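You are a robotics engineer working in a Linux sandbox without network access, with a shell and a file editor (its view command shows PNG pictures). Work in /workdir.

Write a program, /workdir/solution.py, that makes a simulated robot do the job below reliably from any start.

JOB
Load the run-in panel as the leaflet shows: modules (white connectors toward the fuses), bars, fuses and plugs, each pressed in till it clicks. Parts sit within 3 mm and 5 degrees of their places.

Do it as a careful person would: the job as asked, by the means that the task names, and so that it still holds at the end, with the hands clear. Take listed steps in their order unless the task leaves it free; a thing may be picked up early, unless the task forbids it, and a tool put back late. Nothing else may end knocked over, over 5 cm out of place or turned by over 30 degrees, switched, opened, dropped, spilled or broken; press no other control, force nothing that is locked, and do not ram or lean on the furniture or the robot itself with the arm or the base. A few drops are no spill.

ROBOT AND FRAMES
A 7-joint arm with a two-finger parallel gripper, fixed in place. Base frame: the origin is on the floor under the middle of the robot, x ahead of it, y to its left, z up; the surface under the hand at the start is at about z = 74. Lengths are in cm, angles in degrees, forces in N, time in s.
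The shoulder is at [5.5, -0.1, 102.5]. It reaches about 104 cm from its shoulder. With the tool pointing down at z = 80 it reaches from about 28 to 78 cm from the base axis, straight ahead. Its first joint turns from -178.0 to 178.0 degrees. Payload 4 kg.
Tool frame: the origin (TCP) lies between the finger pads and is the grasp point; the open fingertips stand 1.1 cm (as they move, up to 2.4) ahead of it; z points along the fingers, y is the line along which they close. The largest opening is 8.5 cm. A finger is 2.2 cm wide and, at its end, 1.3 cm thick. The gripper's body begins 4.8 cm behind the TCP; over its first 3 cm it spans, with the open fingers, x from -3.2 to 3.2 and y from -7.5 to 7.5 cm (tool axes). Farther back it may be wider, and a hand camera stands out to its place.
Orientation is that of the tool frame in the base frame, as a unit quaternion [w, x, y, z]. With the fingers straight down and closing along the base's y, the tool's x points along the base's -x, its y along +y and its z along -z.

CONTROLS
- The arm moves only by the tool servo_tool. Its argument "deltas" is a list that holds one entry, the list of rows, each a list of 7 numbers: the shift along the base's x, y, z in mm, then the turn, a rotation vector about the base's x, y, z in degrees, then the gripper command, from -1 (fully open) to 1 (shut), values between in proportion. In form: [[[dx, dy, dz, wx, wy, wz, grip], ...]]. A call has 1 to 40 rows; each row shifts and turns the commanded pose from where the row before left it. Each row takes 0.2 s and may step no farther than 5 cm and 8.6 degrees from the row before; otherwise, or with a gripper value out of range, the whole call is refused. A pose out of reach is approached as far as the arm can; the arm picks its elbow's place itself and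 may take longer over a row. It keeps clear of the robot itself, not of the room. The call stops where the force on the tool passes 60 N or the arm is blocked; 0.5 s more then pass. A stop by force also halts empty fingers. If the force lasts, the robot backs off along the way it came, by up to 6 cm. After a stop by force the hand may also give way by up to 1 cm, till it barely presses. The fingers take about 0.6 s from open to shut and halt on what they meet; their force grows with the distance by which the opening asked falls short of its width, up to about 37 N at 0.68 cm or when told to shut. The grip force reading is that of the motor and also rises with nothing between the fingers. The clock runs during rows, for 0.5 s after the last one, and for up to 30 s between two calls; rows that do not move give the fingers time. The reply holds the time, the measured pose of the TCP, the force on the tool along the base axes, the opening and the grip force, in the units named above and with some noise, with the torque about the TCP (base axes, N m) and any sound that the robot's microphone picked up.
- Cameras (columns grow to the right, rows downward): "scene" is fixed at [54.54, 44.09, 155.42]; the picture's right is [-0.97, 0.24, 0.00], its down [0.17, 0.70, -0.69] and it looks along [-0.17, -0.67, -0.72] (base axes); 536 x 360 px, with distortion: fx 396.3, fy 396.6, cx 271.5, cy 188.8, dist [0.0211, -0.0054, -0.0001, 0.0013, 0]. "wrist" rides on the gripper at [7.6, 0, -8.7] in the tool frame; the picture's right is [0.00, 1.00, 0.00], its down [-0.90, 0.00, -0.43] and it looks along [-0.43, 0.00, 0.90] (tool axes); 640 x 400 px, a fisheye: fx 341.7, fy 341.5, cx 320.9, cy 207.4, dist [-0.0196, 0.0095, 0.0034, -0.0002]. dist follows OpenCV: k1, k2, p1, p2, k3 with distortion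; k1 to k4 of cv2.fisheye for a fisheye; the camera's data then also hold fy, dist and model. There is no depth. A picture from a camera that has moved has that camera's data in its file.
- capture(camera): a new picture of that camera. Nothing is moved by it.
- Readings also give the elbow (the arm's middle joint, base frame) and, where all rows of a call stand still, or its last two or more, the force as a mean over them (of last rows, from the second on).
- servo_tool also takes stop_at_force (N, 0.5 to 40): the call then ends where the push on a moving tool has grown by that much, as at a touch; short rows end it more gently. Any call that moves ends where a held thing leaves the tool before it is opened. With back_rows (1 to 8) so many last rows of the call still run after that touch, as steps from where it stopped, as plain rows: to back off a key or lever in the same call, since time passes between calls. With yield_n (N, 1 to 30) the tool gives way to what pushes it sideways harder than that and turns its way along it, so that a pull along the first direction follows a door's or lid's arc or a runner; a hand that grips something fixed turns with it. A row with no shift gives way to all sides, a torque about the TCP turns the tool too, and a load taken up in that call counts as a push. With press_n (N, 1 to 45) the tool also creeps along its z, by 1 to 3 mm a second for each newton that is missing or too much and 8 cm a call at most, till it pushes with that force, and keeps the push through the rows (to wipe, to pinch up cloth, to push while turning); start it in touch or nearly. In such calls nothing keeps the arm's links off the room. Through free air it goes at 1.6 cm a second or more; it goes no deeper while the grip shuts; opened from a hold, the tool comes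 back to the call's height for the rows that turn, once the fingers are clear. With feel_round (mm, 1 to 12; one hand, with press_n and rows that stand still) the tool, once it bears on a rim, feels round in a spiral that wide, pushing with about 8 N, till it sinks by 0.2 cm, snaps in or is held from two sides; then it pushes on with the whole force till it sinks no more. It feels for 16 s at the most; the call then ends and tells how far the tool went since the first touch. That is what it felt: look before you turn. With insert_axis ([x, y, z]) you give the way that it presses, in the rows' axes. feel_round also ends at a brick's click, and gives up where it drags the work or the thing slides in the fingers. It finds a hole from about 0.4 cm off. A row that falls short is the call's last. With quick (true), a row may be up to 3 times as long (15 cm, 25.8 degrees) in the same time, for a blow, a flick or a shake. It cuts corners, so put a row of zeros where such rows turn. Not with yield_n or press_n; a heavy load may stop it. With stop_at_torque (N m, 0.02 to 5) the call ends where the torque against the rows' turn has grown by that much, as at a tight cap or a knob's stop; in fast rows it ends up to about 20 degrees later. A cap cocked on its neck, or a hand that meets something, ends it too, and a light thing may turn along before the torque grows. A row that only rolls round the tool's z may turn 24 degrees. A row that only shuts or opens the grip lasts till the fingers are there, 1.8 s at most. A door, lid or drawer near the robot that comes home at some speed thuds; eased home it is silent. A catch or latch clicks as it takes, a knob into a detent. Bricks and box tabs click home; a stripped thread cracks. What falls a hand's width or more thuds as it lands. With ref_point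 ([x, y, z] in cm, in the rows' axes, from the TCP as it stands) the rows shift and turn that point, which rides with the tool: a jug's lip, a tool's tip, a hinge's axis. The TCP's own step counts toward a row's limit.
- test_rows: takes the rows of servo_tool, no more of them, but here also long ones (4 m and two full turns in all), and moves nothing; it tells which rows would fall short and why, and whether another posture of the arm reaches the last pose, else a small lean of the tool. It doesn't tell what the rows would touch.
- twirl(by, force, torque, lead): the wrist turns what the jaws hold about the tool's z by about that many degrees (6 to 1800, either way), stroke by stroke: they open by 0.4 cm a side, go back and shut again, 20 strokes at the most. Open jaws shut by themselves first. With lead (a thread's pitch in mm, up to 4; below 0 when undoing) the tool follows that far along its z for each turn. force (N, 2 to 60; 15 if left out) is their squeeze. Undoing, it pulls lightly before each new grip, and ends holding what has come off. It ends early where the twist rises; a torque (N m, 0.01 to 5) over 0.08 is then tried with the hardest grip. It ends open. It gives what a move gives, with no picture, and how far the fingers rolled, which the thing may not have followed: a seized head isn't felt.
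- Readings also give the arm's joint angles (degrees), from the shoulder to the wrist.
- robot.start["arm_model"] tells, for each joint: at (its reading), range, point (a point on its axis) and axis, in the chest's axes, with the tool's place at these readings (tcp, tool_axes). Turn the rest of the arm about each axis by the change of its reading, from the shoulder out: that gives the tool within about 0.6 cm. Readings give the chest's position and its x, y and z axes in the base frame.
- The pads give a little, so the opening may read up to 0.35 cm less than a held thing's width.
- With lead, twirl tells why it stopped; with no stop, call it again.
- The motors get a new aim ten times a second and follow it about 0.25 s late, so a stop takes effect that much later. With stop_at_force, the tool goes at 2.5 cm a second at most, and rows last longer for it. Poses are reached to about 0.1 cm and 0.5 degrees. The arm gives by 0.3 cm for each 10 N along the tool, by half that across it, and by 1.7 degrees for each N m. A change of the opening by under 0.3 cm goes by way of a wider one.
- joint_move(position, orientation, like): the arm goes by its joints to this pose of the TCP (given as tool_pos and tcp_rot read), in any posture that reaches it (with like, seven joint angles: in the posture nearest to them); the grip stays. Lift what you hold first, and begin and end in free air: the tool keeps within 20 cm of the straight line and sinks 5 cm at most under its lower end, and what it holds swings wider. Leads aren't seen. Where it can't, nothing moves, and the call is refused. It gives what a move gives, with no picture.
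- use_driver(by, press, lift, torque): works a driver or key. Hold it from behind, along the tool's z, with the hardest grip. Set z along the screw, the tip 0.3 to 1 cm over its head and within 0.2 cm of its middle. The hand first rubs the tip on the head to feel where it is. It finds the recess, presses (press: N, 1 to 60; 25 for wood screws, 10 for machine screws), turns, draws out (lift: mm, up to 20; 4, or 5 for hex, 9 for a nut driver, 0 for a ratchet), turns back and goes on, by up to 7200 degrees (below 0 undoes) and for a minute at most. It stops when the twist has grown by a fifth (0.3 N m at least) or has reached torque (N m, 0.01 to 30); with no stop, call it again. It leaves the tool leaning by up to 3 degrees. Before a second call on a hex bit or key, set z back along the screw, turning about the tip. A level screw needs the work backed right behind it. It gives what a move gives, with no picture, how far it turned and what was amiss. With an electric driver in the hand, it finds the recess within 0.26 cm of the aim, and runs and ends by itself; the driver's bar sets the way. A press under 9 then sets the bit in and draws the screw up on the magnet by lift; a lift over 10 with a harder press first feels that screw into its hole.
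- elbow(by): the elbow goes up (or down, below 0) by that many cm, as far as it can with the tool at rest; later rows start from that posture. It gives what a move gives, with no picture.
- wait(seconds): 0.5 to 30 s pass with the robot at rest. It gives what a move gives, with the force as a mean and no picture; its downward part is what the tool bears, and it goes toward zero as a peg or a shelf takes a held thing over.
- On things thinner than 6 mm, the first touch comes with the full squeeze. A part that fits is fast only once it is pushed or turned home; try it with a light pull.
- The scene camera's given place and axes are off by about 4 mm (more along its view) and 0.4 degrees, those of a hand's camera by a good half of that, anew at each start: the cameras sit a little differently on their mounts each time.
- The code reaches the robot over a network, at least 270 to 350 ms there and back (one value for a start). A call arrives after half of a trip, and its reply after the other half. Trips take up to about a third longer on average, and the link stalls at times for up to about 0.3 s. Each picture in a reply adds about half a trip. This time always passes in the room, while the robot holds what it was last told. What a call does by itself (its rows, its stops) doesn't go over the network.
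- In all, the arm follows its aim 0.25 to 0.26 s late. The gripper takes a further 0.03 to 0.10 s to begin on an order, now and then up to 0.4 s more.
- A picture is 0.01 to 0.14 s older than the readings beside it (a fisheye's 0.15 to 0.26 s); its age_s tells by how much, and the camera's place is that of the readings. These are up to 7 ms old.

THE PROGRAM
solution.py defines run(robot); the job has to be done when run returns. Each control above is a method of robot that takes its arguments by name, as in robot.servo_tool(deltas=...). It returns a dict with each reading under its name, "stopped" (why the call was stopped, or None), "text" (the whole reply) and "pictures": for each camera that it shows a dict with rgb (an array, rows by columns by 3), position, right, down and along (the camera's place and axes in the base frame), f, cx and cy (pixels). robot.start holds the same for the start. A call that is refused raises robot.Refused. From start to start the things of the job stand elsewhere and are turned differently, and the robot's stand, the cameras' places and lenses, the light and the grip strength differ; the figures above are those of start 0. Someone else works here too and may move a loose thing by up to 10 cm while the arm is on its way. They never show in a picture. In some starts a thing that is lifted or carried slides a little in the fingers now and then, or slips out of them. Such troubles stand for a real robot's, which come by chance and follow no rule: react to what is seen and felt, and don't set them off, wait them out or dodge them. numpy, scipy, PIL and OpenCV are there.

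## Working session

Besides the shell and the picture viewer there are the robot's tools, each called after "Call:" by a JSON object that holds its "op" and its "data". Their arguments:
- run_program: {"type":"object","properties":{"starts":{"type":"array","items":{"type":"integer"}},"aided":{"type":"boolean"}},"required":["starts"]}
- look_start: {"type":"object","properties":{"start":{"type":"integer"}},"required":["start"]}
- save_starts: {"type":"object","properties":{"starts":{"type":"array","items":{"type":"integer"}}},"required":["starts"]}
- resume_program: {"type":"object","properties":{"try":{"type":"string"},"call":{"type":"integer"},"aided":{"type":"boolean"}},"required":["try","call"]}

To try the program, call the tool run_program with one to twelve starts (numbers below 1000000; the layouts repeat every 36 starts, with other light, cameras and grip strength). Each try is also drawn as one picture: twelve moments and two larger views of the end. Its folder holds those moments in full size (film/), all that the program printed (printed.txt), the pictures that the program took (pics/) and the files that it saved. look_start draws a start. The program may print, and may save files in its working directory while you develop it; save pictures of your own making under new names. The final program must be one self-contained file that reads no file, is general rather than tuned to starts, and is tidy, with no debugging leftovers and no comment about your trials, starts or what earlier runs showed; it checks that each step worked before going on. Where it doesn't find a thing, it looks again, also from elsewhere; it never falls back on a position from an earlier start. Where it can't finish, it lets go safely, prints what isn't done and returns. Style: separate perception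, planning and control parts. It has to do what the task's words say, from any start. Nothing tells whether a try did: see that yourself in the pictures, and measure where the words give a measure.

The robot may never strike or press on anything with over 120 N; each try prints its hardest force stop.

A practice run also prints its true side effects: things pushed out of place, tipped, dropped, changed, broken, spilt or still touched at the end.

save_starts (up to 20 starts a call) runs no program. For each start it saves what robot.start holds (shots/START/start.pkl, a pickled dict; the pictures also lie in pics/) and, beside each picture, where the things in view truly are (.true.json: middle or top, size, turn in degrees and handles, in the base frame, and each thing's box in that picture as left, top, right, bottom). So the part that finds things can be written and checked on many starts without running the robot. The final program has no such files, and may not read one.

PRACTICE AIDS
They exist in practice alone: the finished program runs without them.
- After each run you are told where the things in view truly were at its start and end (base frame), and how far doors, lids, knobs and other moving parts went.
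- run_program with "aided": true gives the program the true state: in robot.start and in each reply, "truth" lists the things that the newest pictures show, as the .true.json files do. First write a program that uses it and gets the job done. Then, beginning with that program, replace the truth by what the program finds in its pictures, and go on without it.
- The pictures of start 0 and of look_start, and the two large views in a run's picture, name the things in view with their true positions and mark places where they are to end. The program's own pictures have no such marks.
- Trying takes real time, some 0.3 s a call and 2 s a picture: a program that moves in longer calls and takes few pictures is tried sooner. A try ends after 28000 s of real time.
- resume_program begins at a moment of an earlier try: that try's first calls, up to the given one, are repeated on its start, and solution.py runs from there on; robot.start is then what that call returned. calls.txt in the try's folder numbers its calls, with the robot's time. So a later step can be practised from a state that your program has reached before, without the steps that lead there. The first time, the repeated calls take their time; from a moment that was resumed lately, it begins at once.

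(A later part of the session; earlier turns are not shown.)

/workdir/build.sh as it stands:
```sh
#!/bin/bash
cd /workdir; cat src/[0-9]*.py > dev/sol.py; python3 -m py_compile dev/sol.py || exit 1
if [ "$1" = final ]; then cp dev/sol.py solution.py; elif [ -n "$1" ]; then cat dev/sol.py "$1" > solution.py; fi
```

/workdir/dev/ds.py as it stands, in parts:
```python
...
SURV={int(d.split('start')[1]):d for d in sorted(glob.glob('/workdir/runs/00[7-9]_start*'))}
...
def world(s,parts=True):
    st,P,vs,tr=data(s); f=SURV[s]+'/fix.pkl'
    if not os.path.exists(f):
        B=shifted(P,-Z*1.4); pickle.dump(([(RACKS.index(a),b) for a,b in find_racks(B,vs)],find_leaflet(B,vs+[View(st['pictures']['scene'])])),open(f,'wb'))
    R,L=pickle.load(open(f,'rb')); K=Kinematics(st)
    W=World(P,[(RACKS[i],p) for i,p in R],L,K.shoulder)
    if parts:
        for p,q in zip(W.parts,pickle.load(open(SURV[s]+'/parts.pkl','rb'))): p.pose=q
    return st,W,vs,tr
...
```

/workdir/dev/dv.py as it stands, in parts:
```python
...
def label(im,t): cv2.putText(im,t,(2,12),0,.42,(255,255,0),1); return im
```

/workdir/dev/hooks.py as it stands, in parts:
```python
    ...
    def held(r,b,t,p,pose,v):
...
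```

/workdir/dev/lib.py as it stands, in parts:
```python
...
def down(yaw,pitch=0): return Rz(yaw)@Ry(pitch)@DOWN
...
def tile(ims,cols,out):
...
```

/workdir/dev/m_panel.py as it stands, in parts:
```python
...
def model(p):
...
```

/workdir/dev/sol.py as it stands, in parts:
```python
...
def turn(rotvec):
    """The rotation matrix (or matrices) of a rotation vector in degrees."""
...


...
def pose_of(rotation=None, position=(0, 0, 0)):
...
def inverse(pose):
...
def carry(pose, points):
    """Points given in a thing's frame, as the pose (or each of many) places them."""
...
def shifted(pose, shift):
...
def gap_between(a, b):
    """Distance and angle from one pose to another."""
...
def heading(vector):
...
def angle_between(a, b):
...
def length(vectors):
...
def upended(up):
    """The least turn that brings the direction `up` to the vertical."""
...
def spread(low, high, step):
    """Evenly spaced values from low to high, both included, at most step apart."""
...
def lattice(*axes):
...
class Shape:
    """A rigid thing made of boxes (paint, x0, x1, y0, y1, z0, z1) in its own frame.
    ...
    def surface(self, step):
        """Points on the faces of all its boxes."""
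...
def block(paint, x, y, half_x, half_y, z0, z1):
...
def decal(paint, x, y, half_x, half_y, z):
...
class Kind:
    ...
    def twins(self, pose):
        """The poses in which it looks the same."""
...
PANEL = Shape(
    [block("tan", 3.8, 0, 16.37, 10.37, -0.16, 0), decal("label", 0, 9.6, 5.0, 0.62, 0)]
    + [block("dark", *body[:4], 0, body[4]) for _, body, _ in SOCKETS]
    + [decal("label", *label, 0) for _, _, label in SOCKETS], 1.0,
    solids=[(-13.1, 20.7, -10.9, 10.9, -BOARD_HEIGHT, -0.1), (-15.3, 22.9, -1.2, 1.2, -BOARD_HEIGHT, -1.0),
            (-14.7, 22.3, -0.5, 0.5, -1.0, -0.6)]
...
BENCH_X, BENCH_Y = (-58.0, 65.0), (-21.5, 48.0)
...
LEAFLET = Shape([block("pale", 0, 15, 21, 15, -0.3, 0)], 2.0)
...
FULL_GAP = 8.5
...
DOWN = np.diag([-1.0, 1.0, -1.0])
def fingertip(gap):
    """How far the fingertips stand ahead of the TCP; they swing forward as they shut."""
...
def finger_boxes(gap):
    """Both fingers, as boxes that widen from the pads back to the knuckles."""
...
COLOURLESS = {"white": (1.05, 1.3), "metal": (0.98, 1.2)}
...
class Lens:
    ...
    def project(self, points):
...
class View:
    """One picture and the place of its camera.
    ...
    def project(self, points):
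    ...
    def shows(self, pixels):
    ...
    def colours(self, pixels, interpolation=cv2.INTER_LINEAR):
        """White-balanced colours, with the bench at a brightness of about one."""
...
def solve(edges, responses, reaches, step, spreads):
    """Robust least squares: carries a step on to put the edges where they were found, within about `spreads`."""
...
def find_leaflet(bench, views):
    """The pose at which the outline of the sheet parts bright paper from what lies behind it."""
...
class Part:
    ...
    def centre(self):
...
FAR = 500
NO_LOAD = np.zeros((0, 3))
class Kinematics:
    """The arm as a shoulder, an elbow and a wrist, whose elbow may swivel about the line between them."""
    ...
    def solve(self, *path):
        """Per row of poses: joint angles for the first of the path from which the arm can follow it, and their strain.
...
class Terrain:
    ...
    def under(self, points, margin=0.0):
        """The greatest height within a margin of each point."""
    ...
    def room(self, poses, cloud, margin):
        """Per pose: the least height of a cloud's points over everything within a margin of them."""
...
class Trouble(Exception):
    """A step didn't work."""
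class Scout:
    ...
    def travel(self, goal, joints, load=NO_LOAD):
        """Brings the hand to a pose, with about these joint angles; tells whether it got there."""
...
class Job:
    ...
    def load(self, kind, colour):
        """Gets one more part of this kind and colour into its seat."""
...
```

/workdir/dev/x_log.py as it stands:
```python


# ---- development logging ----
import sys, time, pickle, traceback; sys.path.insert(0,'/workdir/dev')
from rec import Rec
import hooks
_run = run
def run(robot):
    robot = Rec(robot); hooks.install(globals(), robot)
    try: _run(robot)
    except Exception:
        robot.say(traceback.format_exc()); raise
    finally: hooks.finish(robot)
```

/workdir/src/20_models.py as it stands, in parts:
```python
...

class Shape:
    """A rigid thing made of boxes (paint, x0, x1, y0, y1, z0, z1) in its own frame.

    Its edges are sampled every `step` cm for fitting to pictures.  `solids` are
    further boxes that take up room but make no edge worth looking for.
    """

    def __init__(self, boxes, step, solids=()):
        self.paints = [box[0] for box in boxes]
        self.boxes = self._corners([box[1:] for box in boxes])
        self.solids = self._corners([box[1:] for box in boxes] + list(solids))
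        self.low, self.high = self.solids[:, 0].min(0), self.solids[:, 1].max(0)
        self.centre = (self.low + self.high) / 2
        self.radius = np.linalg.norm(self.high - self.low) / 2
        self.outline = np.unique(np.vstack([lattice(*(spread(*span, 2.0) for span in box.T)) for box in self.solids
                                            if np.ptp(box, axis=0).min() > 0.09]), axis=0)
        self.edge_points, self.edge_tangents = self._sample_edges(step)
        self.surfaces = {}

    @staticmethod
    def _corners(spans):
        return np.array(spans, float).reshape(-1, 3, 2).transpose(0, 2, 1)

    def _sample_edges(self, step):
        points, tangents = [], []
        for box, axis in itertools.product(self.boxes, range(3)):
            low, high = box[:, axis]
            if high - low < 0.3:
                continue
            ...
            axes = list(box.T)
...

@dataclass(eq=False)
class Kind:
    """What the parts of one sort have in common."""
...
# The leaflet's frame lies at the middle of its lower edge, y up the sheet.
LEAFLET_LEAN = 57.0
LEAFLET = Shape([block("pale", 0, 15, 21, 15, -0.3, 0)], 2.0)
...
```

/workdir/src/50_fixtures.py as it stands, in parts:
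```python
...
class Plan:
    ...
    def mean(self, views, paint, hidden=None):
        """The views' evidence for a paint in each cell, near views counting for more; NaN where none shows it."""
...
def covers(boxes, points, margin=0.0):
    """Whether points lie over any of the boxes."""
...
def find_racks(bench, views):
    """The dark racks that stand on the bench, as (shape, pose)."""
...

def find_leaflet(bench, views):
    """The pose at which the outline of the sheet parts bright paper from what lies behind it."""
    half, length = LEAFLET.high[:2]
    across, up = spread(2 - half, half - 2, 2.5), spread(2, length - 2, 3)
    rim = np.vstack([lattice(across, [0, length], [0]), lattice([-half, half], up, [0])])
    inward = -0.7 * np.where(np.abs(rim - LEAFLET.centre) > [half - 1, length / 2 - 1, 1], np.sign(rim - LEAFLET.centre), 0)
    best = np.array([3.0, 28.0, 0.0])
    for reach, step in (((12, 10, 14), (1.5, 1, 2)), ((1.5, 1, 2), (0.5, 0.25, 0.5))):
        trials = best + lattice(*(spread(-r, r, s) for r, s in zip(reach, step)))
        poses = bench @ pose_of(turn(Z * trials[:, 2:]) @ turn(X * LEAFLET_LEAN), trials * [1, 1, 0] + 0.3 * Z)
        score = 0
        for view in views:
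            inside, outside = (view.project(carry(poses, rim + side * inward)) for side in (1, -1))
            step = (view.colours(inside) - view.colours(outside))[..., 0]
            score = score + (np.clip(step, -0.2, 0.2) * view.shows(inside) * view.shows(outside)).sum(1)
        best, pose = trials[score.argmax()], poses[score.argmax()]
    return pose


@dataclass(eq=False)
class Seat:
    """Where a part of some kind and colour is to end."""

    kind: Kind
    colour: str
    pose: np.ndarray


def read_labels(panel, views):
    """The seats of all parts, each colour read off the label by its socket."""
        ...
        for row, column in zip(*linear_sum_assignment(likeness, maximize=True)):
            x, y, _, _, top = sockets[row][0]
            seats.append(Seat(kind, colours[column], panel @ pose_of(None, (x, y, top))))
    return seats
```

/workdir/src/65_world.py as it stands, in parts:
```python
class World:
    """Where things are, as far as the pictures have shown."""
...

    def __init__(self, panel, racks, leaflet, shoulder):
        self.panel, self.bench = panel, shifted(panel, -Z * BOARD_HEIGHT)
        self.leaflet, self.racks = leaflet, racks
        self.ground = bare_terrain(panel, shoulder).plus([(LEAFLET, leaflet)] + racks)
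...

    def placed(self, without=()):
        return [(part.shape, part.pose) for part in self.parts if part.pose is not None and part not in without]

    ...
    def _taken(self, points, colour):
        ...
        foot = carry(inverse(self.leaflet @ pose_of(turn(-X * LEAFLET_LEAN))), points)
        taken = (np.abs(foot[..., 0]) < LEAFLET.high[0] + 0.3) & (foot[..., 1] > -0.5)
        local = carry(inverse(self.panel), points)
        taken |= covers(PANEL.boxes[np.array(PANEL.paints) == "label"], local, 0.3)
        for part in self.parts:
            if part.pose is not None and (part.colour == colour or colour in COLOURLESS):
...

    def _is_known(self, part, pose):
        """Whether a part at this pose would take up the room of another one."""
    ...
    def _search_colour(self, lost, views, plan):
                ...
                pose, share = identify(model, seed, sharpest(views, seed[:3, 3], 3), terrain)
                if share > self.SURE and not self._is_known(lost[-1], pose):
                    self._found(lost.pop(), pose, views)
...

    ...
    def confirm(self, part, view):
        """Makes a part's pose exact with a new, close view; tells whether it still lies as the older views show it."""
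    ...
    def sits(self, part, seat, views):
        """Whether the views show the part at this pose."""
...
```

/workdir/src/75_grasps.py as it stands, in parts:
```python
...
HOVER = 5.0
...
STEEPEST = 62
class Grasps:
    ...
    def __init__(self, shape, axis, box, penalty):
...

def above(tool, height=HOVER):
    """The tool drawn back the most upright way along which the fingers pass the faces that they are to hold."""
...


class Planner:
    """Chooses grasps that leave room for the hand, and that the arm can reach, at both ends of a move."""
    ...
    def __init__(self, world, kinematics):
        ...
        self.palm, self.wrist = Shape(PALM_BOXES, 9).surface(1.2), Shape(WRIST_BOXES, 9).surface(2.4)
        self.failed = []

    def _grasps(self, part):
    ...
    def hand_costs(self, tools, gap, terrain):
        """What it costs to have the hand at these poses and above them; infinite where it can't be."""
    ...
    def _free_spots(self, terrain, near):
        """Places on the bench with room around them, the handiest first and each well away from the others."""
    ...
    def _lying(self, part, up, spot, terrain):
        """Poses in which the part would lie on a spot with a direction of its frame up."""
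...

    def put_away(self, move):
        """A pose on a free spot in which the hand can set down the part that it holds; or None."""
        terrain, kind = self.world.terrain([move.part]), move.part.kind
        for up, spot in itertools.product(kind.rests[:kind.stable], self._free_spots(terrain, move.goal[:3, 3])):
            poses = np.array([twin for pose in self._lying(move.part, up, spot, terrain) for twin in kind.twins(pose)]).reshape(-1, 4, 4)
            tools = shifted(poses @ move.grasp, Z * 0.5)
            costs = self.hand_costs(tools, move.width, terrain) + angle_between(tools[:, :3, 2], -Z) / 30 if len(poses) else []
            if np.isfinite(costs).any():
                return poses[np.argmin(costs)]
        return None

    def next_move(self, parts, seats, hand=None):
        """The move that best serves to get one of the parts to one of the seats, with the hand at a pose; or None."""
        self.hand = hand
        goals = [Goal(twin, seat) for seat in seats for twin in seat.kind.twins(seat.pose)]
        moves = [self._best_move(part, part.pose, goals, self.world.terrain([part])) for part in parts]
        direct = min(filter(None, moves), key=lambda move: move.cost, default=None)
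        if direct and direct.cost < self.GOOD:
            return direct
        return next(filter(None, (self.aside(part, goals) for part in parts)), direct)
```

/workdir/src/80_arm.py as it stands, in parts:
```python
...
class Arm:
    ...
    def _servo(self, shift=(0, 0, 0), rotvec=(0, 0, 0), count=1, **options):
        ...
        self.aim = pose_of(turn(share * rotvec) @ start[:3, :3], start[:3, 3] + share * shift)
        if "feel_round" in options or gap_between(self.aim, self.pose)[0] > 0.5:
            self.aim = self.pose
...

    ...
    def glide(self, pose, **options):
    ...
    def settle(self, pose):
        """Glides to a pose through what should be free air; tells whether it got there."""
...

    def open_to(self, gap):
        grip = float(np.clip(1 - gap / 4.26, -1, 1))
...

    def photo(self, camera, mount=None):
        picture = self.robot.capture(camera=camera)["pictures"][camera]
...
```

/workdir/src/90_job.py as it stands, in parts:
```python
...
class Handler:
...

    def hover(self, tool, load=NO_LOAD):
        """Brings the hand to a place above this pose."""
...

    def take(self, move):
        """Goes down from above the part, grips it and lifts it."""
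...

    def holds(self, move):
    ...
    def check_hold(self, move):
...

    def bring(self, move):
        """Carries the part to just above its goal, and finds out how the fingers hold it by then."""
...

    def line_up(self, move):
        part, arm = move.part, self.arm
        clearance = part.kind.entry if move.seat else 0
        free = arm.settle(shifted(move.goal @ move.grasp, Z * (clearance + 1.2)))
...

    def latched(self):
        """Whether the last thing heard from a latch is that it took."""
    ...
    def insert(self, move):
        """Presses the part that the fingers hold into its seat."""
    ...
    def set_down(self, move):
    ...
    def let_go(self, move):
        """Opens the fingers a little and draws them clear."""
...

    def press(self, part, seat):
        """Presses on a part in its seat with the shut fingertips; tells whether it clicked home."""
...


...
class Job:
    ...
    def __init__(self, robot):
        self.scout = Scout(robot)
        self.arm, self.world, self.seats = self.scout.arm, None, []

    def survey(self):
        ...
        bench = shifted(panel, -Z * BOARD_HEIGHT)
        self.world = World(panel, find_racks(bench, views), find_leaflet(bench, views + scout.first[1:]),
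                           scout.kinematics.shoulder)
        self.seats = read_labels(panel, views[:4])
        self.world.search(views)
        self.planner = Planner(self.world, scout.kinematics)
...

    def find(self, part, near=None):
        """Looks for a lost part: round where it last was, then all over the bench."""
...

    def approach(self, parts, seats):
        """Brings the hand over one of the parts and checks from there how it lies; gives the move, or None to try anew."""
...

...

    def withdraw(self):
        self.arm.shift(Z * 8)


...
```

View /workdir/v/a.png

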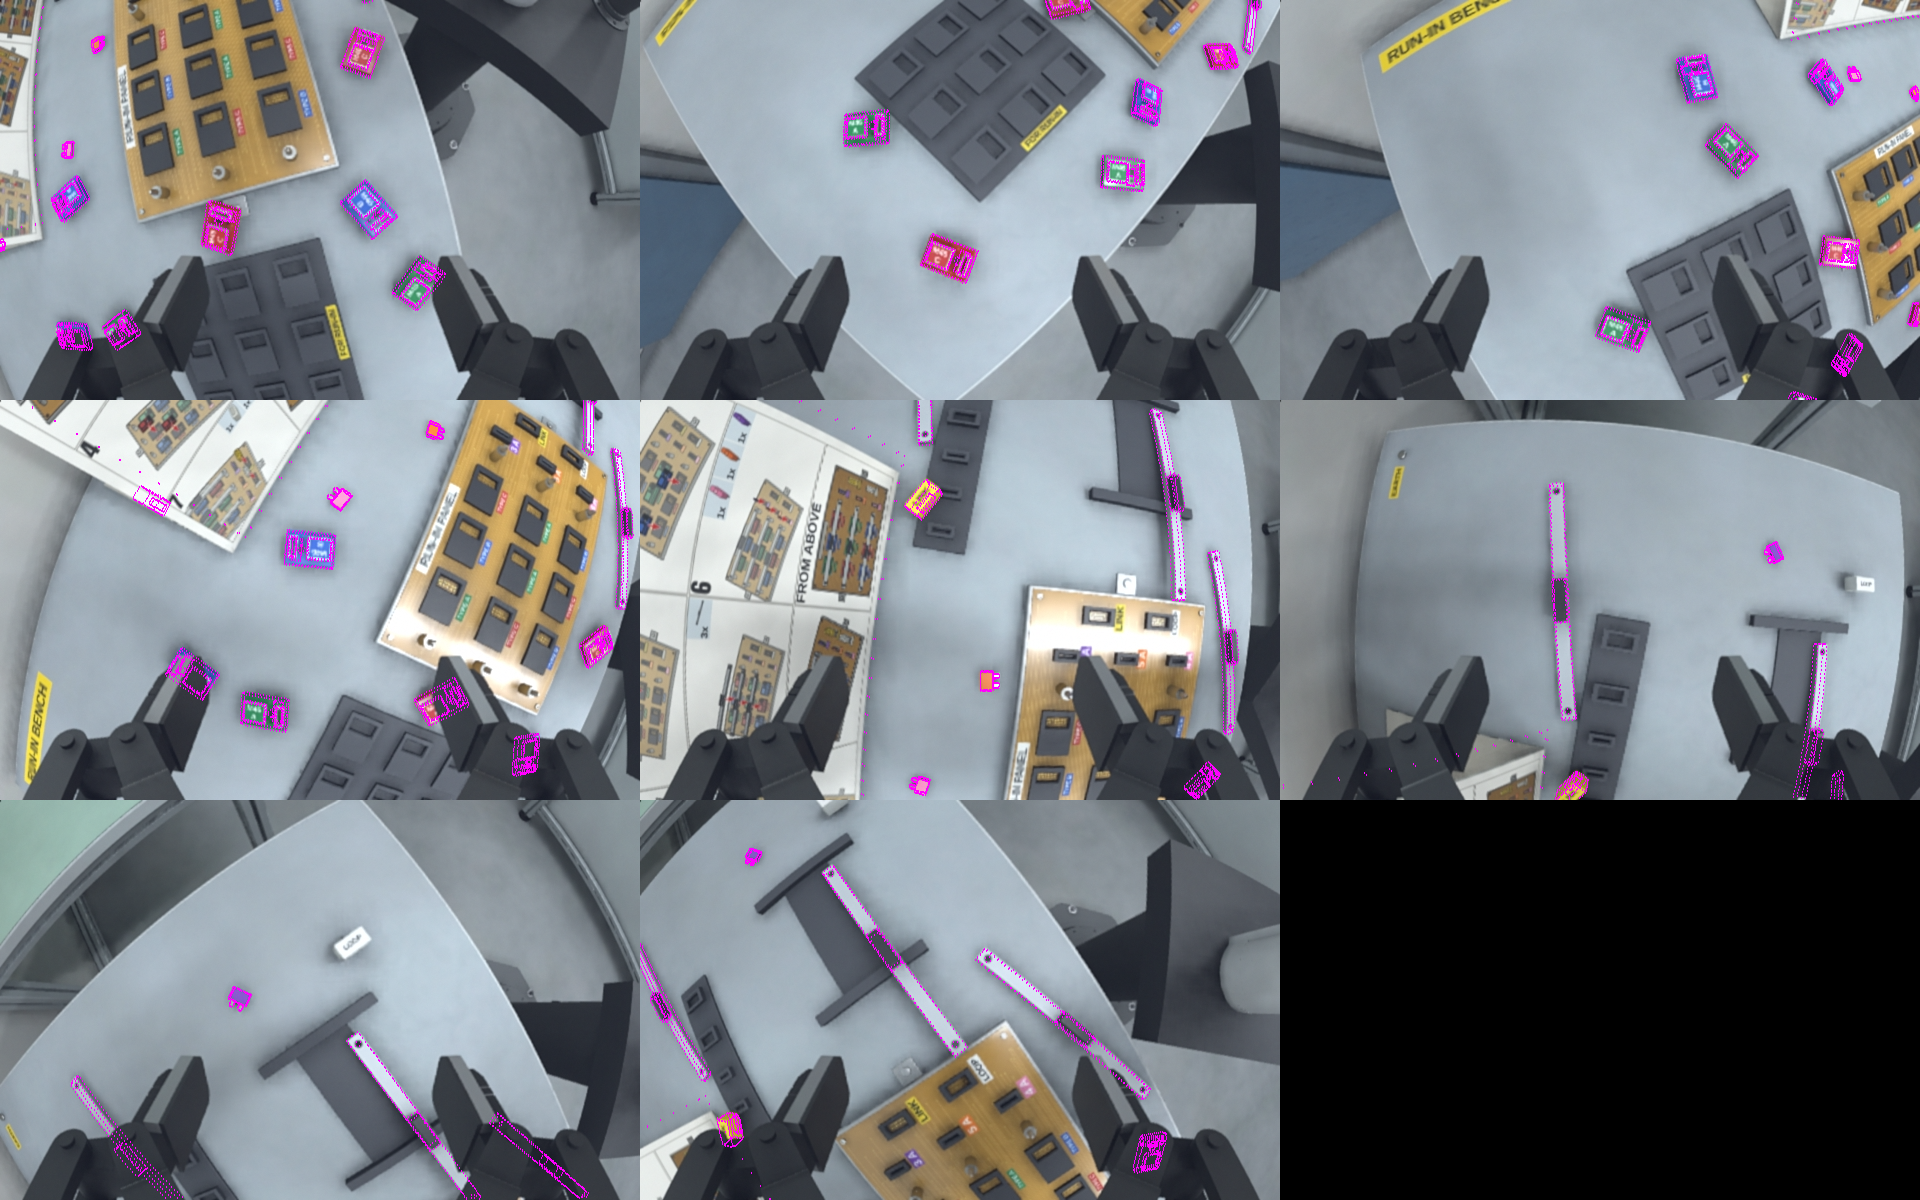

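```bash
cd /workdir && cat > dev/t17.py <<'E'
from ds import *
ims=[]
for s in sorted(SURV):
    st,W,vs,tr=world(s); t=[t for t in json.load(open(f'/workdir/shots/{s}/pics/000_scene.true.json'))['things']+tr if 'leaf' in t['name']]
    L=W.leaflet
    if os.environ.get('NEW'): t0=time.time(); L=find_leaflet(W.bench,vs+[View(st['pictures']['scene'])])
    c=carry(L,LEAFLET.centre)
    print(s,carry(inverse(W.panel),L[:3,3]).round(1),round(heading((inverse(W.panel)@L)[:3,0]),1),((c-t[0]['centre'])@L[:3,:3]).round(1) if t else None,round((heading(L[:3,0])-t[0]['yaw']+45)%90-45,1) if t else '',t[0]['size'] if t and s<2 else '')
    v=View(st['pictures']['scene']); im=v.rgb.copy()
    q=v.project(carry(L,Shape([block("pale", 0, 15, 21, 15, -0.3, 0)], .5).edge_points)).round().astype(int); q=q[(q>=0).all(1)&(q[:,0]<im.shape[1]-1)&(q[:,1]<im.shape[0]-1)]
    im[q[:,1],q[:,0]]=(255,0,255); ims.append(label(im[:240],str(s)))
tile(ims[-9:],3,'v/a.png')
E
OMP_NUM_THREADS=1 python3 dev/t17.py
```

```text
0 [ 9.  28.  -1.1] -0.0 None  
1 [ 9.5 22.7 -1.1] -5.0 None  
2 [-0.5 25.5 -1.1] -3.0 None  
3 [ 2.5 26.  -1.1] -2.5 None  
4 [14.  25.3 -1.1] 7.0 None  
5 [13.5 22.2 -1.1] 5.0 None  
6 [ 7.  20.3 -1.1] -4.0 None  
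7 [10.5 22.  -1.1] -2.5 None  
8 [ 6.  23.3 -1.1] 0.0 None  
9 [ 9.5 26.5 -1.1] -4.5 [-0.3 -1.2  0.9] -0.5 
10 [ 4.5 23.3 -1.1] 2.0 [ 0.2 -1.3  1.1] -1.0 
11 [-5.  22.8 -1.1] 7.5 None  
12 [ 2.  26.3 -1.1] 2.5 None  
13 [ 1.  23.8 -1.1] -7.0 None  
14 [ 6.5 25.  -1.1] -4.0 None  
15 [10.  27.  -1.1] 1.0 None  
16 [ 1.  26.8 -1.1] -1.5 None  
17 [ 2.  23.8 -1.1] -4.0 None  
18 [-2.5 26.  -1.1] 3.0 None  
19 [ 1.  25.5 -1.1] 0.0 None  
20 [13.  25.3 -1.1] 7.0 None  
21 [11.  21.5 -1.1] 0.5 None  
22 [11.  24.7 -1.1] -1.5 None  
23 [-8.5 25.3 -1.1] -4.5 None  
24 [11.5 26.8 -1.1] -1.5 None  
25 [12.  25.3 -1.1] -3.0 None  
```

View /workdir/v/a.png

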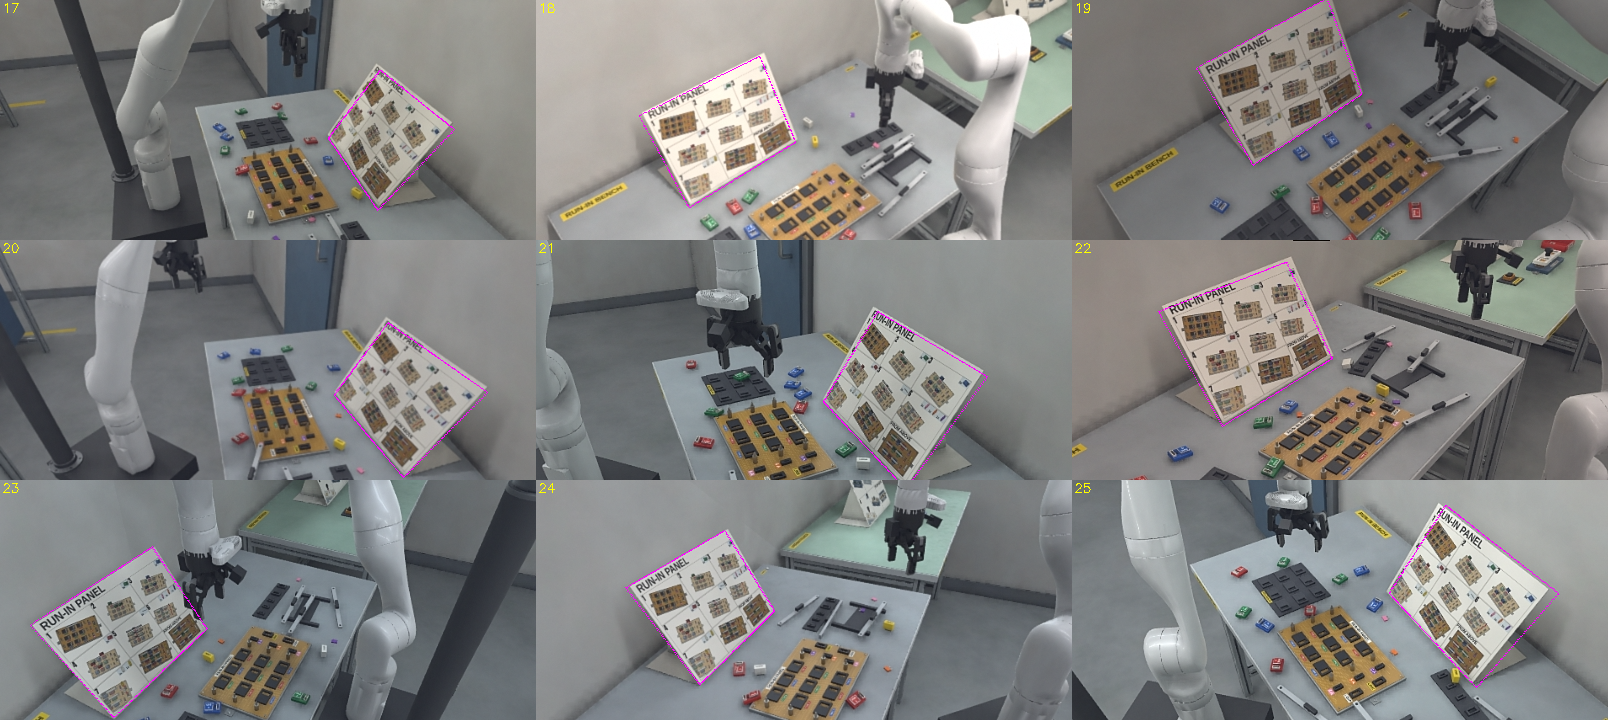

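```bash
cd /workdir && cat > dev/t18.py <<'E'
from ds import *
from scipy.optimize import minimize
for s in [0,2,4,9,10,17,18,20,22,24,25]:
    st,W,vs,tr=world(s); views=vs+[View(st['pictures']['scene'])]
    L=inverse(W.bench)@W.leaflet
    def score(p,d):
        x,y,yaw,lean,half,ln,z=p
        a,u=np.linspace(-.92,.92,40)*half,np.linspace(.06,.94,30)*ln
        rim=np.vstack([lattice(a,[0],[0]),lattice(a,[ln],[0]),lattice([-half],u,[0]),lattice([half],u,[0])]); inw=np.repeat([Y,-Y,X,-X],[40,40,30,30],0)*d
        pose=W.bench@pose_of(turn(Z*yaw)@turn(X*lean),[x,y,z]); sc=0
        for v in views:
            i,o=(v.project(carry(pose,rim+k*inw)) for k in (1,-1))
            sc+=(np.clip((v.colours(i)-v.colours(o))[:,0],-.25,.25)*v.shows(i)*v.shows(o)).sum()
        return -sc
    p=np.array([L[0,3]-(3 if s==25 else 0),L[1,3],heading(L[:3,0]),57,21,30.5,.3])
    for d in (1.2,.7,.4,.25):
        r=minimize(score,p,args=(d,),method='Nelder-Mead',options=dict(initial_simplex=np.vstack([p,p+np.diag([1,1,2,3,1,1,.3])*d]),maxfev=500)); p=r.x
    print(s,p.round(2),round(r.fun))
E
OMP_NUM_THREADS=1 python3 dev/t18.py
```

```text
0 [ 8.83 27.41  0.11 56.98 21.28 30.95  0.51] -59
2 [-0.3  25.69 -3.35 59.93 20.95 30.14  0.58] -91
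4 [13.95 25.49  6.77 61.12 21.07 29.22  0.26] -95
9 [ 9.79 26.63 -3.92 59.09 21.12 29.97  0.49] -111
10 [ 4.28 23.51  2.53 63.07 20.89 30.4   0.2 ] -83
17 [ 2.01 23.32 -3.16 60.4  21.03 30.87  0.98] -78
18 [-2.66 26.04  2.08 62.55 20.95 30.55  0.71] -74
20 [12.93 25.16  6.93 60.52 21.11 30.82  0.77] -80
22 [10.94 25.09 -1.95 62.37 21.08 30.37  0.47] -82
24 [11.57 27.07 -1.24 60.16 21.1  29.87  0.31] -92
25 [10.11 25.59 -3.28 58.98 20.94 29.38  0.24] -80
```

```bash
cd /workdir && cp -r src snap/src_02 && python3 - <<'E'
import re
def sub(f,a,b,n=1):
    s=open(f).read(); assert a in s,(f,a); open(f,'w').write(s.replace(a,b,n))
sub('src/20_models.py','LEAFLET_LEAN = 57.0','LEAFLET_LEAN = 61.0')
s=open('src/50_fixtures.py').read()
i,j=s.index('def find_leaflet'),s.index('@dataclass(eq=False)\nclass Seat')
s=s[:i]+'''def find_leaflet(bench, views):
    """The pose at which the outline of the sheet parts bright paper from what lies behind it."""
    half, height = LEAFLET.high[:2]
    across, up = spread(2 - half, half - 2, 2.5), spread(2, height - 2, 2)
    rim = np.vstack([lattice(across, [0, height], [0]), lattice([-half, half], up, [0])])
    inward = -np.sign(rim - LEAFLET.centre) * (np.abs(rim - LEAFLET.centre) > [half - 1, height / 2 - 1, 1])
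    best = np.array([[3.0, 28.0, 0.0]])
    for reach, step, band in (((14, 10, 14), (1, 1, 2), 0.8), ((1, 0.75, 1.5), (0.33, 0.25, 0.5), 0.45)):
        trials = (best[:, None] + lattice(*(spread(-r, r, s) for r, s in zip(reach, step)))).reshape(-1, 3)
        poses = bench @ pose_of(turn(Z * trials[:, 2:]) @ turn(X * LEAFLET_LEAN), trials * [1, 1, 0] + 0.4 * Z)
        score = 0
        for view in views:
            inside, outside = (view.project(carry(poses, rim + side * band * inward)) for side in (1, -1))
            contrast = (view.colours(inside) - view.colours(outside))[..., 0]
            score = score + (np.clip(contrast, -0.2, 0.2) * view.shows(inside) * view.shows(outside)).sum(1)
        best = trials[np.argsort(-score)[:12]]
    return poses[score.argmax()]


'''+s[j:]
open('src/50_fixtures.py','w').write(s)
E
./build.sh; time NEW=1 OMP_NUM_THREADS=1 python3 dev/t17.py | awk '{printf "%s; ", $0}' | sed 's/None//g'
```

```text
0 [ 9. 29. -1.] -0.5   ; 1 [ 9.7 22.7 -1. ] -5.5   ; 2 [-0.3 25.8 -1. ] -3.5   ; 3 [ 2.4 26.3 -1. ] -3.5   ; 4 [14.  25.5 -1. ] 7.0   ; 5 [13.7 22.7 -1. ] 5.5   ; 6 [ 7.1 20.3 -1. ] -4.0   ; 7 [10.3 22.  -1. ] -1.0   ; 8 [ 6.3 23.5 -1. ] 0.0   ; 9 [ 9.6 27.  -1. ] -4.5 [-0.3 -0.7  1.7] -0.5 ; 10 [ 4.6 23.5 -1. ] 2.5 [ 0.2 -1.   2.1] -0.5 ; 11 [-5.6 22.5 -1. ] 8.0   ; 12 [ 2.3 26.3 -1. ] 2.5   ; 13 [ 1.4 23.5 -1. ] -5.5   ; 14 [ 7. 25. -1.] -4.0   ; 15 [10. 27. -1.] 1.5   ; 16 [ 2.  26.8 -1. ] -0.5   ; 17 [ 1.9 23.3 -1. ] -3.0   ; 18 [-2.6 26.  -1. ] 2.0   ; 19 [ 1.  25.8 -1. ] 0.0   ; 20 [12.9 25.3 -1. ] 7.5   ; 21 [10.9 21.7 -1. ] 1.0   ; 22 [11.1 25.  -1. ] -2.0   ; 23 [-8.6 25.5 -1. ] -4.0   ; 24 [11.4 27.  -1. ] -1.0   ; 25 [10.1 25.5 -1. ] -3.5   ; 
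real	1m20.391s
user	1m25.815s
sys	0m3.572s
```

View /workdir/v/a.png

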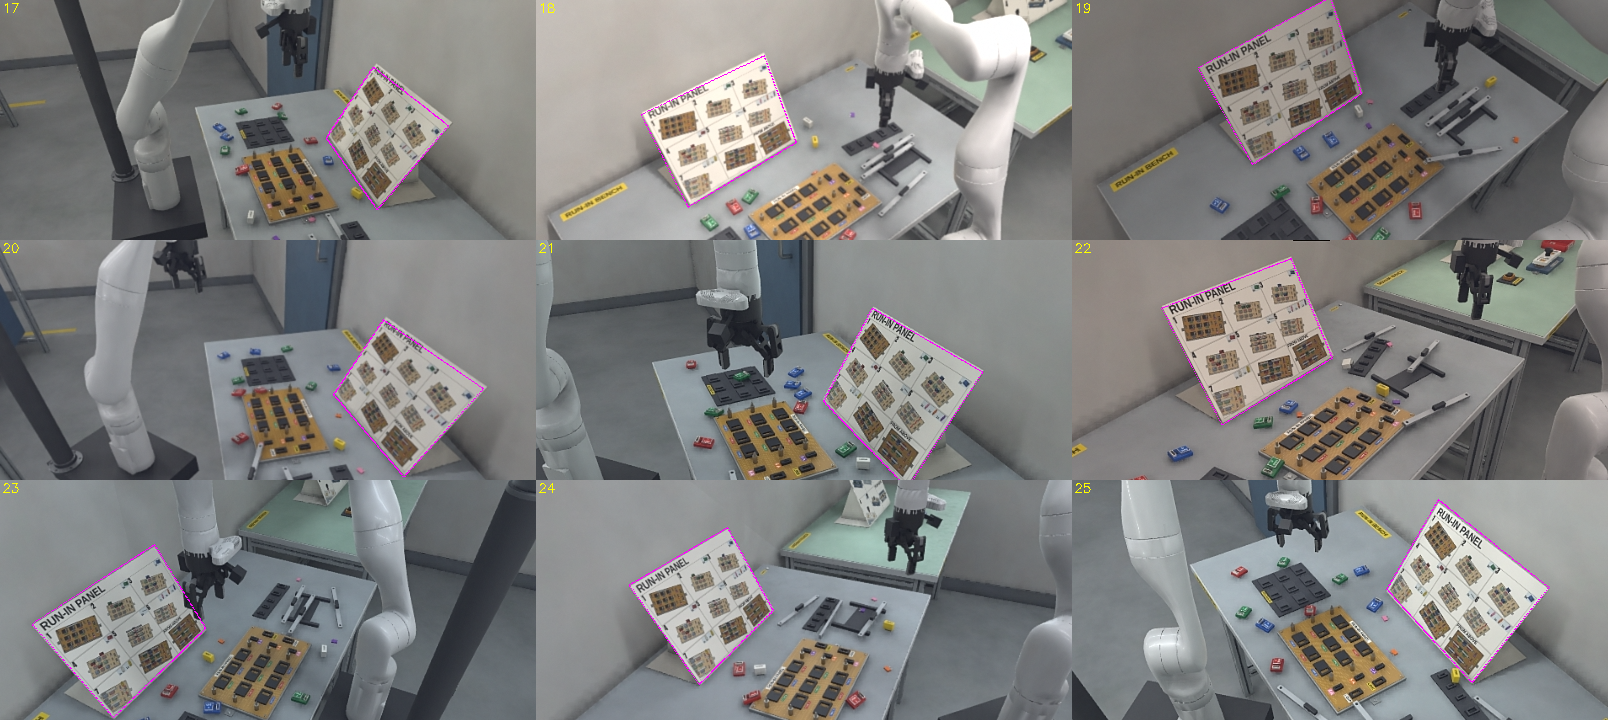

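```bash
cd /workdir && rm -f runs/00[7-9]_start*/fix.pkl && python3 - <<'E'
def sub(f,a,b,n=1):
    s=open(f).read(); assert a in s,(f,a); open(f,'w').write(s.replace(a,b,n))
# labels by colour
f='src/50_fixtures.py'
sub(f,'''    """Where a part of some kind and colour is to end."""

    kind: Kind
    colour: str
    pose: np.ndarray
''','''    """Where a part of some kind and colour is to end, and the box of its label in the panel's frame."""

    kind: Kind
    colour: str
    pose: np.ndarray
    label: np.ndarray = None
''')
sub(f,'''            x, y, _, _, top = sockets[row][0]
            seats.append(Seat(kind, colours[column], panel @ pose_of(None, (x, y, top))))
''','''            (x, y, _, _, top), label = sockets[row]
            seats.append(Seat(kind, colours[column], panel @ pose_of(None, (x, y, top)),
                              Shape([decal("label", *label, 0)], 9).boxes))
''')
f='src/65_world.py'
sub(f,'def __init__(self, panel, racks, leaflet, shoulder):','def __init__(self, panel, seats, racks, leaflet, shoulder):')
sub(f,'self.leaflet, self.racks = leaflet, racks','self.seats, self.leaflet, self.racks = seats, leaflet, racks')
sub(f,'''< LEAFLET.high[0] + 0.3) & (foot[..., 1] > -0.5)
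        local = carry(inverse(self.panel), points)
        taken |= covers(PANEL.boxes[np.array(PANEL.paints) == "label"], local, 0.3)
''','''< LEAFLET.high[0] + 0.5) & (foot[..., 1] > -0.3)
        labels = [seat.label for seat in self.seats if seat.colour == colour]
        labels = PANEL.boxes[np.array(PANEL.paints) == "label"] if colour in COLOURLESS else np.vstack(labels)
        taken |= covers(labels, carry(inverse(self.panel), points), 0.3)
''')
sub(f,'''                if share > self.SURE and not self._is_known(lost[-1], pose):''','''                # Much else is white, so a white part is taken to be where it fits best of all.
                if share > self.SURE and model.colour != "white" and not self._is_known(lost[-1], pose):''')
sub(f,'''    def placed(self''','''    def loose(self, kind, colour):
        return [part for part in self.parts if (part.kind, part.colour) == (kind, colour) and not part.seat]

    def empty_seats(self, kind, colour):
        filled = [part.seat for part in self.parts]
        return [seat for seat in self.seats if (seat.kind, seat.colour) == (kind, colour) and seat not in filled]

    def placed(self''')
sub('dev/ds.py','W=World(P,[','W=World(P,read_labels(P,vs[:4]),[')

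f='src/75_grasps.py'
sub(f,'''def above(tool''','''class Drag(NamedTuple):
    """Where the shut fingertips are to press on a part, and the shift by which they then slide it."""

    tool: np.ndarray
    shift: np.ndarray


def above(tool''')
sub(f,"        self.failed = []\n","        self.tips = Shape(finger_boxes(0)[:2], 9).surface(0.3)\n        self.failed = []\n")
s=open(f).read()
i,j=s.index('    def put_away'),s.index('    def next_move')
s=s[:i]+'''    def put_away(self, move):
        """Poses on free spots in which the hand can set down the part that it holds."""
        terrain, kind = self.world.terrain([move.part]), move.part.kind
        for up, spot in itertools.product(kind.rests[:kind.stable], self._free_spots(terrain, move.goal[:3, 3])):
            poses = np.array([twin for pose in self._lying(move.part, up, spot, terrain) for twin in kind.twins(pose)])
            if len(poses):
                tools = shifted(poses @ move.grasp, Z * 0.5)
                lean = angle_between(tools[:, :3, 2], -Z)
                costs = self.hand_costs(tools, move.width, terrain) + np.where(lean < STEEPEST + 10, lean / 30, np.inf)
                if np.isfinite(costs).any():
                    yield poses[np.argmin(costs)]

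    def pressing(self, part, point, slack):
        """Upright poses with the shut fingertips on a point of a part, give or take some slack, and their costs."""
        terrain, offsets = self.world.terrain([part]), lattice(*2 * [np.linspace(-slack, slack, 5)], [0])
        axes = part.pose[:3, :3] @ upended(part.pose[2, :3]).T @ turn(Z * np.arange(0, 360, 30)[:, None]) @ DOWN
        tools = pose_of(axes[:, None], point + Z * fingertip(0) + offsets @ np.swapaxes(axes, 1, 2)).reshape(-1, 4, 4)
        costs = self.hand_costs(tools, 0, terrain) + np.tile(length(offsets), len(axes))
        return tools, np.where(terrain.room(tools, self.tips, 0.1) > 0.05, costs, np.inf)

    def drag(self, part):
        """A way to slide a part out of a tight spot without lifting it, or None."""
        terrain, cloud = self.world.terrain([part]), carry(part.pose, part.shape.surface(0.2))
        summit = cloud[cloud[:, 2] > cloud[:, 2].max() - 0.15]
        tools, costs = self.pressing(part, np.r_[summit[:, :2].mean(0), summit[:, 2].max()], 0.7)
        shifts = turn(Z * np.arange(0, 360, 15)[:, None]) @ X * 4.5
        ways = pose_of(None, shifts[:, None] * np.linspace(0, 1, 16)[:, None])

        def climb(points):
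            """Per shift: the most that the ground under the points rises on the way."""
            ground = terrain.under(carry(ways.reshape(-1, 4, 4), points * [1, 1, 0])).max(1).reshape(len(shifts), -1)
            return (ground - np.minimum.accumulate(ground, 1)).max(1)

        ends = carry(ways[:, -1], cloud)
        crowding = sum(np.mean(terrain.under(ends, margin) > terrain.under(ends).min(1)[:, None] + 0.1, 1)
                       for margin in (0, 1, 2, 3, 4.5))
        crowding += 9 * (carry(inverse(self.world.bench), ends)[..., 1].min(1) < BENCH_Y[0] + 3)
        crowding += 30 * np.maximum(climb(cloud) - 0.05, 0)
        order = np.argsort(costs)[:min(40, np.isfinite(costs).sum())]
        totals = np.array([costs[i] + crowding + 30 * np.maximum(climb(carry(tools[i], self.tips)) - 0.05, 0)
                           + self.hand_costs(shifted(tools[[i] * len(shifts)], shifts), 0, terrain) for i in order])
        if not len(order) or totals.min() > 9:
            return None
        tool, shift = np.unravel_index(totals.argmin(), totals.shape)
        return Drag(tools[order[tool]], shifts[shift])

'''+s[j:]
open(f,'w').write(s)

f='src/80_arm.py'
sub(f,'''if "feel_round" in options or''','''if "press_n" in options or''')
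sub(f,'''    def open_to(''','''    def wipe(self, shift, force):
        """Slides along while it keeps pressing down."""
        self.shift(shift, step=0.15, press_n=force, insert_axis=[0, 0, -1])

    def open_to(''')

f='src/90_job.py'
s=open(f).read()
i,j=s.index('    def hover'),s.index('    def take')
s=s[:i]+'''    def reaches(self, tool):
        """Brings the hand, and what it holds, to a place above this pose; tells whether it got there."""
        self.scout.terrain = self.world.terrain()
        load = carry(inverse(self.held.grasp), self.held.part.shape.outline) if self.held else NO_LOAD
        joints, strain = self.scout.kinematics.solve(above(tool)[None], tool[None])
        return np.isfinite(strain[0]) and self.scout.travel(above(tool), joints[0], load)

    def hover(self, tool):
        arrived = self.reaches(tool)
        if self.held:
            self.check_hold(self.held)
        if not arrived:
            self.planner.failed.append(tool)
            raise Trouble("the hand couldn't get there")

'''+s[j:]
i,j=s.index('    def bring'),s.index('    def line_up')
s=s[:i]+s[j:]
s=s.replace('''    def line_up(self, move):
''','''    def line_up(self, move):
        """Lowers the part to just above its goal, and finds out on the way how the fingers hold it by now."""
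''')
i,j=s.index('    def press(self'),s.index('# ====',s.index('    def press(self'))
s=s[:i]+'''    def put_down(self, move):
        """Gets rid of a part that can't go on as it is held: on a free spot, or else on what is below it."""
        arm = self.arm
        arm.shift(Z * 3)
        move.seat = None
        for goal in itertools.islice(self.planner.put_away(move), 4):
            if self.reaches(goal @ move.grasp) or arm.is_empty():
                break
        if not arm.is_empty():
            arm.shift(Z * (self.world.bench[2, 3] - arm.pose[2, 3]), step=0.25, stop_at_force=3)
        self.let_go(move)

    def back_off(self, move):
        """Frees the fingers from whatever they have met, and draws them clear."""
        self.held = None
        self.arm.open_to(max(self.arm.gap + 0.6, move.width + 2 * move.spare))
        self.arm.glide(above(self.arm.pose, 4), step=1.0)
        self.arm.open_to(FULL_GAP)

    def press(self, part):
        """Presses on a part in its seat with the shut fingertips; tells whether it clicked home."""
        arm = self.arm
        tools, costs = self.planner.pressing(part, carry(part.pose, part.kind.press), 0.5)
        if not np.isfinite(costs.min()):
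            return False
        tool = tools[costs.argmin()]
        self.hover(tool)
        arm.open_to(0)
        arm.settle(above(tool, part.kind.entry + 0.5))
        arm.glide(above(tool, -1.0), step=0.12, stop_at_force=20)
        arm.glide(above(tool))
        arm.open_to(FULL_GAP)
        return self.latched()

    def drag(self, drag):
        """Goes down from above a part with the fingers shut, and slides it along the bench."""
        arm = self.arm
        arm.open_to(0)
        if arm.settle(above(drag.tool, 0.8)):
            arm.glide(above(drag.tool, -0.6), step=0.08, stop_at_force=2)
            arm.wipe(drag.shift, 4)
        arm.shift(Z * HOVER, step=1.0)
        arm.open_to(FULL_GAP)
        self.planner.failed.append(drag.tool)


'''+s[j:]
s=s.replace("self.arm, self.world, self.seats = self.scout.arm, None, []","self.arm, self.world, self.planner, self.handler = self.scout.arm, None, None, None")
s=s.replace('''        self.world = World(panel, find_racks(bench, views), find_leaflet(bench, views + scout.first[1:]),
                           scout.kinematics.shoulder)
        self.seats = read_labels(panel, views[:4])
''','''        self.world = World(panel, read_labels(panel, views[:4]), find_racks(bench, views),
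                           find_leaflet(bench, views + scout.first[1:]), scout.kinematics.shoulder)
''')
i,j=s.index('    def approach'),s.index('    def withdraw')
s=s[:i]+'''    def inspect(self, part, tool):
        """Brings the hand over a part and tells whether it lies as thought; if not, looks for it."""
        self.handler.hover(tool)
        if self.world.confirm(part, self.scout.photo()):
            return True
        self.find(part, part.centre())
        return False

    def approach(self, parts, seats):
        """The move to make next, with the hand over its part; or None to try anew."""
        move = self.planner.next_move(parts, seats, self.arm.pose)
        if move is None:
            self.loosen(parts, seats)
        elif self.inspect(move.part, move.part.pose @ move.grasp):
            move = self.planner.next_move([move.part], seats, self.arm.pose)
            distance, angle = gap_between(above(move.part.pose @ move.grasp), self.arm.pose) if move else (FAR, 0)
            if distance < 3 and angle < 20:
                return move
        return None

    def loosen(self, parts, seats):
        """Slides one of the parts, none of which can be gripped as it lies, into the open."""
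        part = next((part for part in parts if self.planner.drag(part)), None)
        if part is None:
            raise Trouble("there is no way to take it")
        if self.inspect(part, self.planner.drag(part).tool) and not self.planner.next_move([part], seats):
            drag = self.planner.drag(part)
            if drag:
                self.handler.hover(drag.tool)
                self.handler.drag(drag)
                self.find(part, part.centre() + drag.shift / 2)

    def carry_out(self, move):
        handler, part = self.handler, move.part
        handler.take(move)
        handler.hover(move.goal @ move.grasp)
        handler.line_up(move)
        if move.seat:
            handler.insert(move)
        else:
            handler.set_down(move)
        handler.let_go(move)
        if move.seat:
            part.pose = move.goal
            if not (handler.latched() or handler.press(part)):
                raise Trouble("it didn't click")
            if not self.world.sits(part, move.goal, [self.scout.photo()]):
                raise Trouble("it doesn't sit in its place")
            part.seat = move.seat

    def recover(self, move):
        """After a step that failed: frees the hand, draws it clear and looks for the part again."""
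        if self.handler.held and not self.arm.is_empty():
            self.handler.put_down(move)
        else:
            self.handler.back_off(move)
        self.find(move.part, carry(self.arm.pose, Z * 2))

    def load(self, kind, colour):
        """Gets one more part of this kind and colour into its seat."""
        why = "it wasn't found"
        for _ in range(self.ATTEMPTS):
            loose = self.world.loose(kind, colour)
            if all(part.pose is None for part in loose):
                self.find(loose[0])
            parts, move = [part for part in loose if part.pose is not None], None
            if not parts:
                break
            try:
                move = self.approach(parts, self.world.empty_seats(kind, colour))
                if move:
                    self.carry_out(move)
                    if move.part.seat:
                        return
            except Trouble as trouble:
                why = str(trouble)
                print(f"{loose[0].name}: {why}; trying again")
                if move:
                    self.recover(move)
                else:
                    self.find(parts[0], parts[0].centre())
        raise Trouble(f"{loose[0].name}: {why}")

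'''+s[j:]
open(f,'w').write(s)
sub('src/80_arm.py','''    def photo(''','''    def is_empty(self):
        """Whether the fingers, told to shut, have nothing between them."""
        return self.gap < 0.1

    def photo(''')
E
./build.sh; grep -h "gap=" runs/010_start*/log.txt | sed 's/.*gap=//' | awk '{print int($1*10)/10}' | sort -n | uniq -c | awk '{printf "%s:%s ",$2,$1}'
cat > dev/t19.py <<'E'
from ds import *
for a in sys.argv[1:]:
    s,name=a.split(':'); s=int(s)
    st,W,vs,tr=world(s); P=Planner(W,Kinematics(st))
    for p in W.parts:
        if p.colour==name: break
        p.pose=None
    t=time.time(); d=P.drag(p); I=inverse(W.panel)
    print(a,carry(I,p.centre()),d and (carry(I@d.tool,Z*fingertip(0)),heading((I@d.tool)[:3,0]),I[:3,:3]@d.shift),time.time()-t)
E
OMP_NUM_THREADS=1 python3 dev/t19.py 7:orange 17:pink 7:white 1:pink 6:green 4:metal
```

```text
0:6 1.1:25 1.2:74 1.6:21 1.7:6 1.8:33 1.9:62 2.3:3 2.4:42 2.5:12 3.1:197 3.2:228 3.7:69 3.8:51 4.4:28 4.5:170 5.8:3 5.9:6 8.4:25 8.5:189 Traceback (most recent call last):
  File "/workdir/dev/t19.py", line 4, in <module>
    st,W,vs,tr=world(s); P=Planner(W,Kinematics(st))
               ~~~~~^^^
  File "/workdir/dev/ds.py", line 31, in world
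    W=World(P,read_labels(P,vs[:4]),[(RACKS[i],p) for i,p in R],L,K.shoulder)
              ~~~~~~~~~~~^^^^^^^^^^
  File "/workdir/dev/sol.py", line 775, in read_labels
    Shape([decal("label", *label, 0)], 9).boxes))
    ~~~~~^^^^^^^^^^^^^^^^^^^^^^^^^^^^^^^^
  File "/workdir/dev/sol.py", line 121, in __init__
    self.outline = np.unique(np.vstack([lattice(*(spread(*span, 2.0) for span in box.T)) for box in self.solids
                             ~~~~~~~~~^^^^^^^^^^^^^^^^^^^^^^^^^^^^^^^^^^^^^^^^^^^^^^^^^^^^^^^^^^^^^^^^^^^^^^^^^
                                        if np.ptp(box, axis=0).min() > 0.09]), axis=0)
                                        ^^^^^^^^^^^^^^^^^^^^^^^^^^^^^^^^^^^^^
    return _nx.concatenate(arrs, 0, dtype=dtype, casting=casting)
           ~~~~~~~~~~~~~~~^^^^^^^^^^^^^^^^^^^^^^^^^^^^^^^^^^^^^^^
ValueError: need at least one array to concatenate
```

```bash
cd /workdir && python3 - <<'E'
def sub(f,a,b,n=1):
    s=open(f).read(); assert a in s,(f,a); open(f,'w').write(s.replace(a,b,n))
sub('src/50_fixtures.py','''            seats.append(Seat(kind, colours[column], panel @ pose_of(None, (x, y, top)),
                              Shape([decal("label", *label, 0)], 9).boxes))
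''','''            seats.append(Seat(kind, colours[column], panel @ pose_of(None, (x, y, top)), corners([decal("", *label, 0)[1:]])))
''')
f='src/20_models.py'
sub(f,'''    @staticmethod
    def _corners(spans):
        return np.array(spans, float).reshape(-1, 3, 2).transpose(0, 2, 1)

''','')
sub(f,'self._corners','corners',9)
sub(f,'''class Shape:''','''def corners(spans):
    """Boxes given as (x0, x1, y0, y1, z0, z1), as pairs of their lowest and highest corners."""
    return np.array(spans, float).reshape(-1, 3, 2).transpose(0, 2, 1)


class Shape:''')
E
./build.sh; OMP_NUM_THREADS=1 python3 dev/t19.py 7:orange 17:pink 7:white 1:pink 6:green 4:metal
```

```text
7:orange [21.488  1.842 -0.626] (array([21.677,  1.266, -0.003]), np.float64(-1.8329432211407395), array([ 4.5  , -0.002, -0.   ])) 0.8060445785522461
17:pink [22.032  1.405 -0.824] (array([22.504,  0.832, -0.31 ]), np.float64(-83.38448585910079), array([4.349, 1.157, 0.   ])) 1.2303361892700195
7:white [34.468  3.864 -0.631] (array([34.38 ,  4.167,  0.139]), np.float64(-163.90848228226338), array([ 4.347,  1.163, -0.   ])) 1.213451862335205
1:pink [44.241 29.806 -1.15 ] None 0.08328485488891602
6:green [-14.304  -0.751   0.32 ] (array([-13.426,   0.115,   2.401]), np.float64(113.29687666099598), array([-1.166, -4.346, -0.   ])) 1.2130210399627686
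4:metal [ 41.606 -11.807  -0.714] (array([ 41.578, -11.416,  -0.014]), np.float64(63.968852318591566), array([ 4.346, -1.169, -0.   ])) 1.529404878616333
```

```bash
cd /workdir && ./build.sh dev/x_log.py
```

```text
(no output)
```

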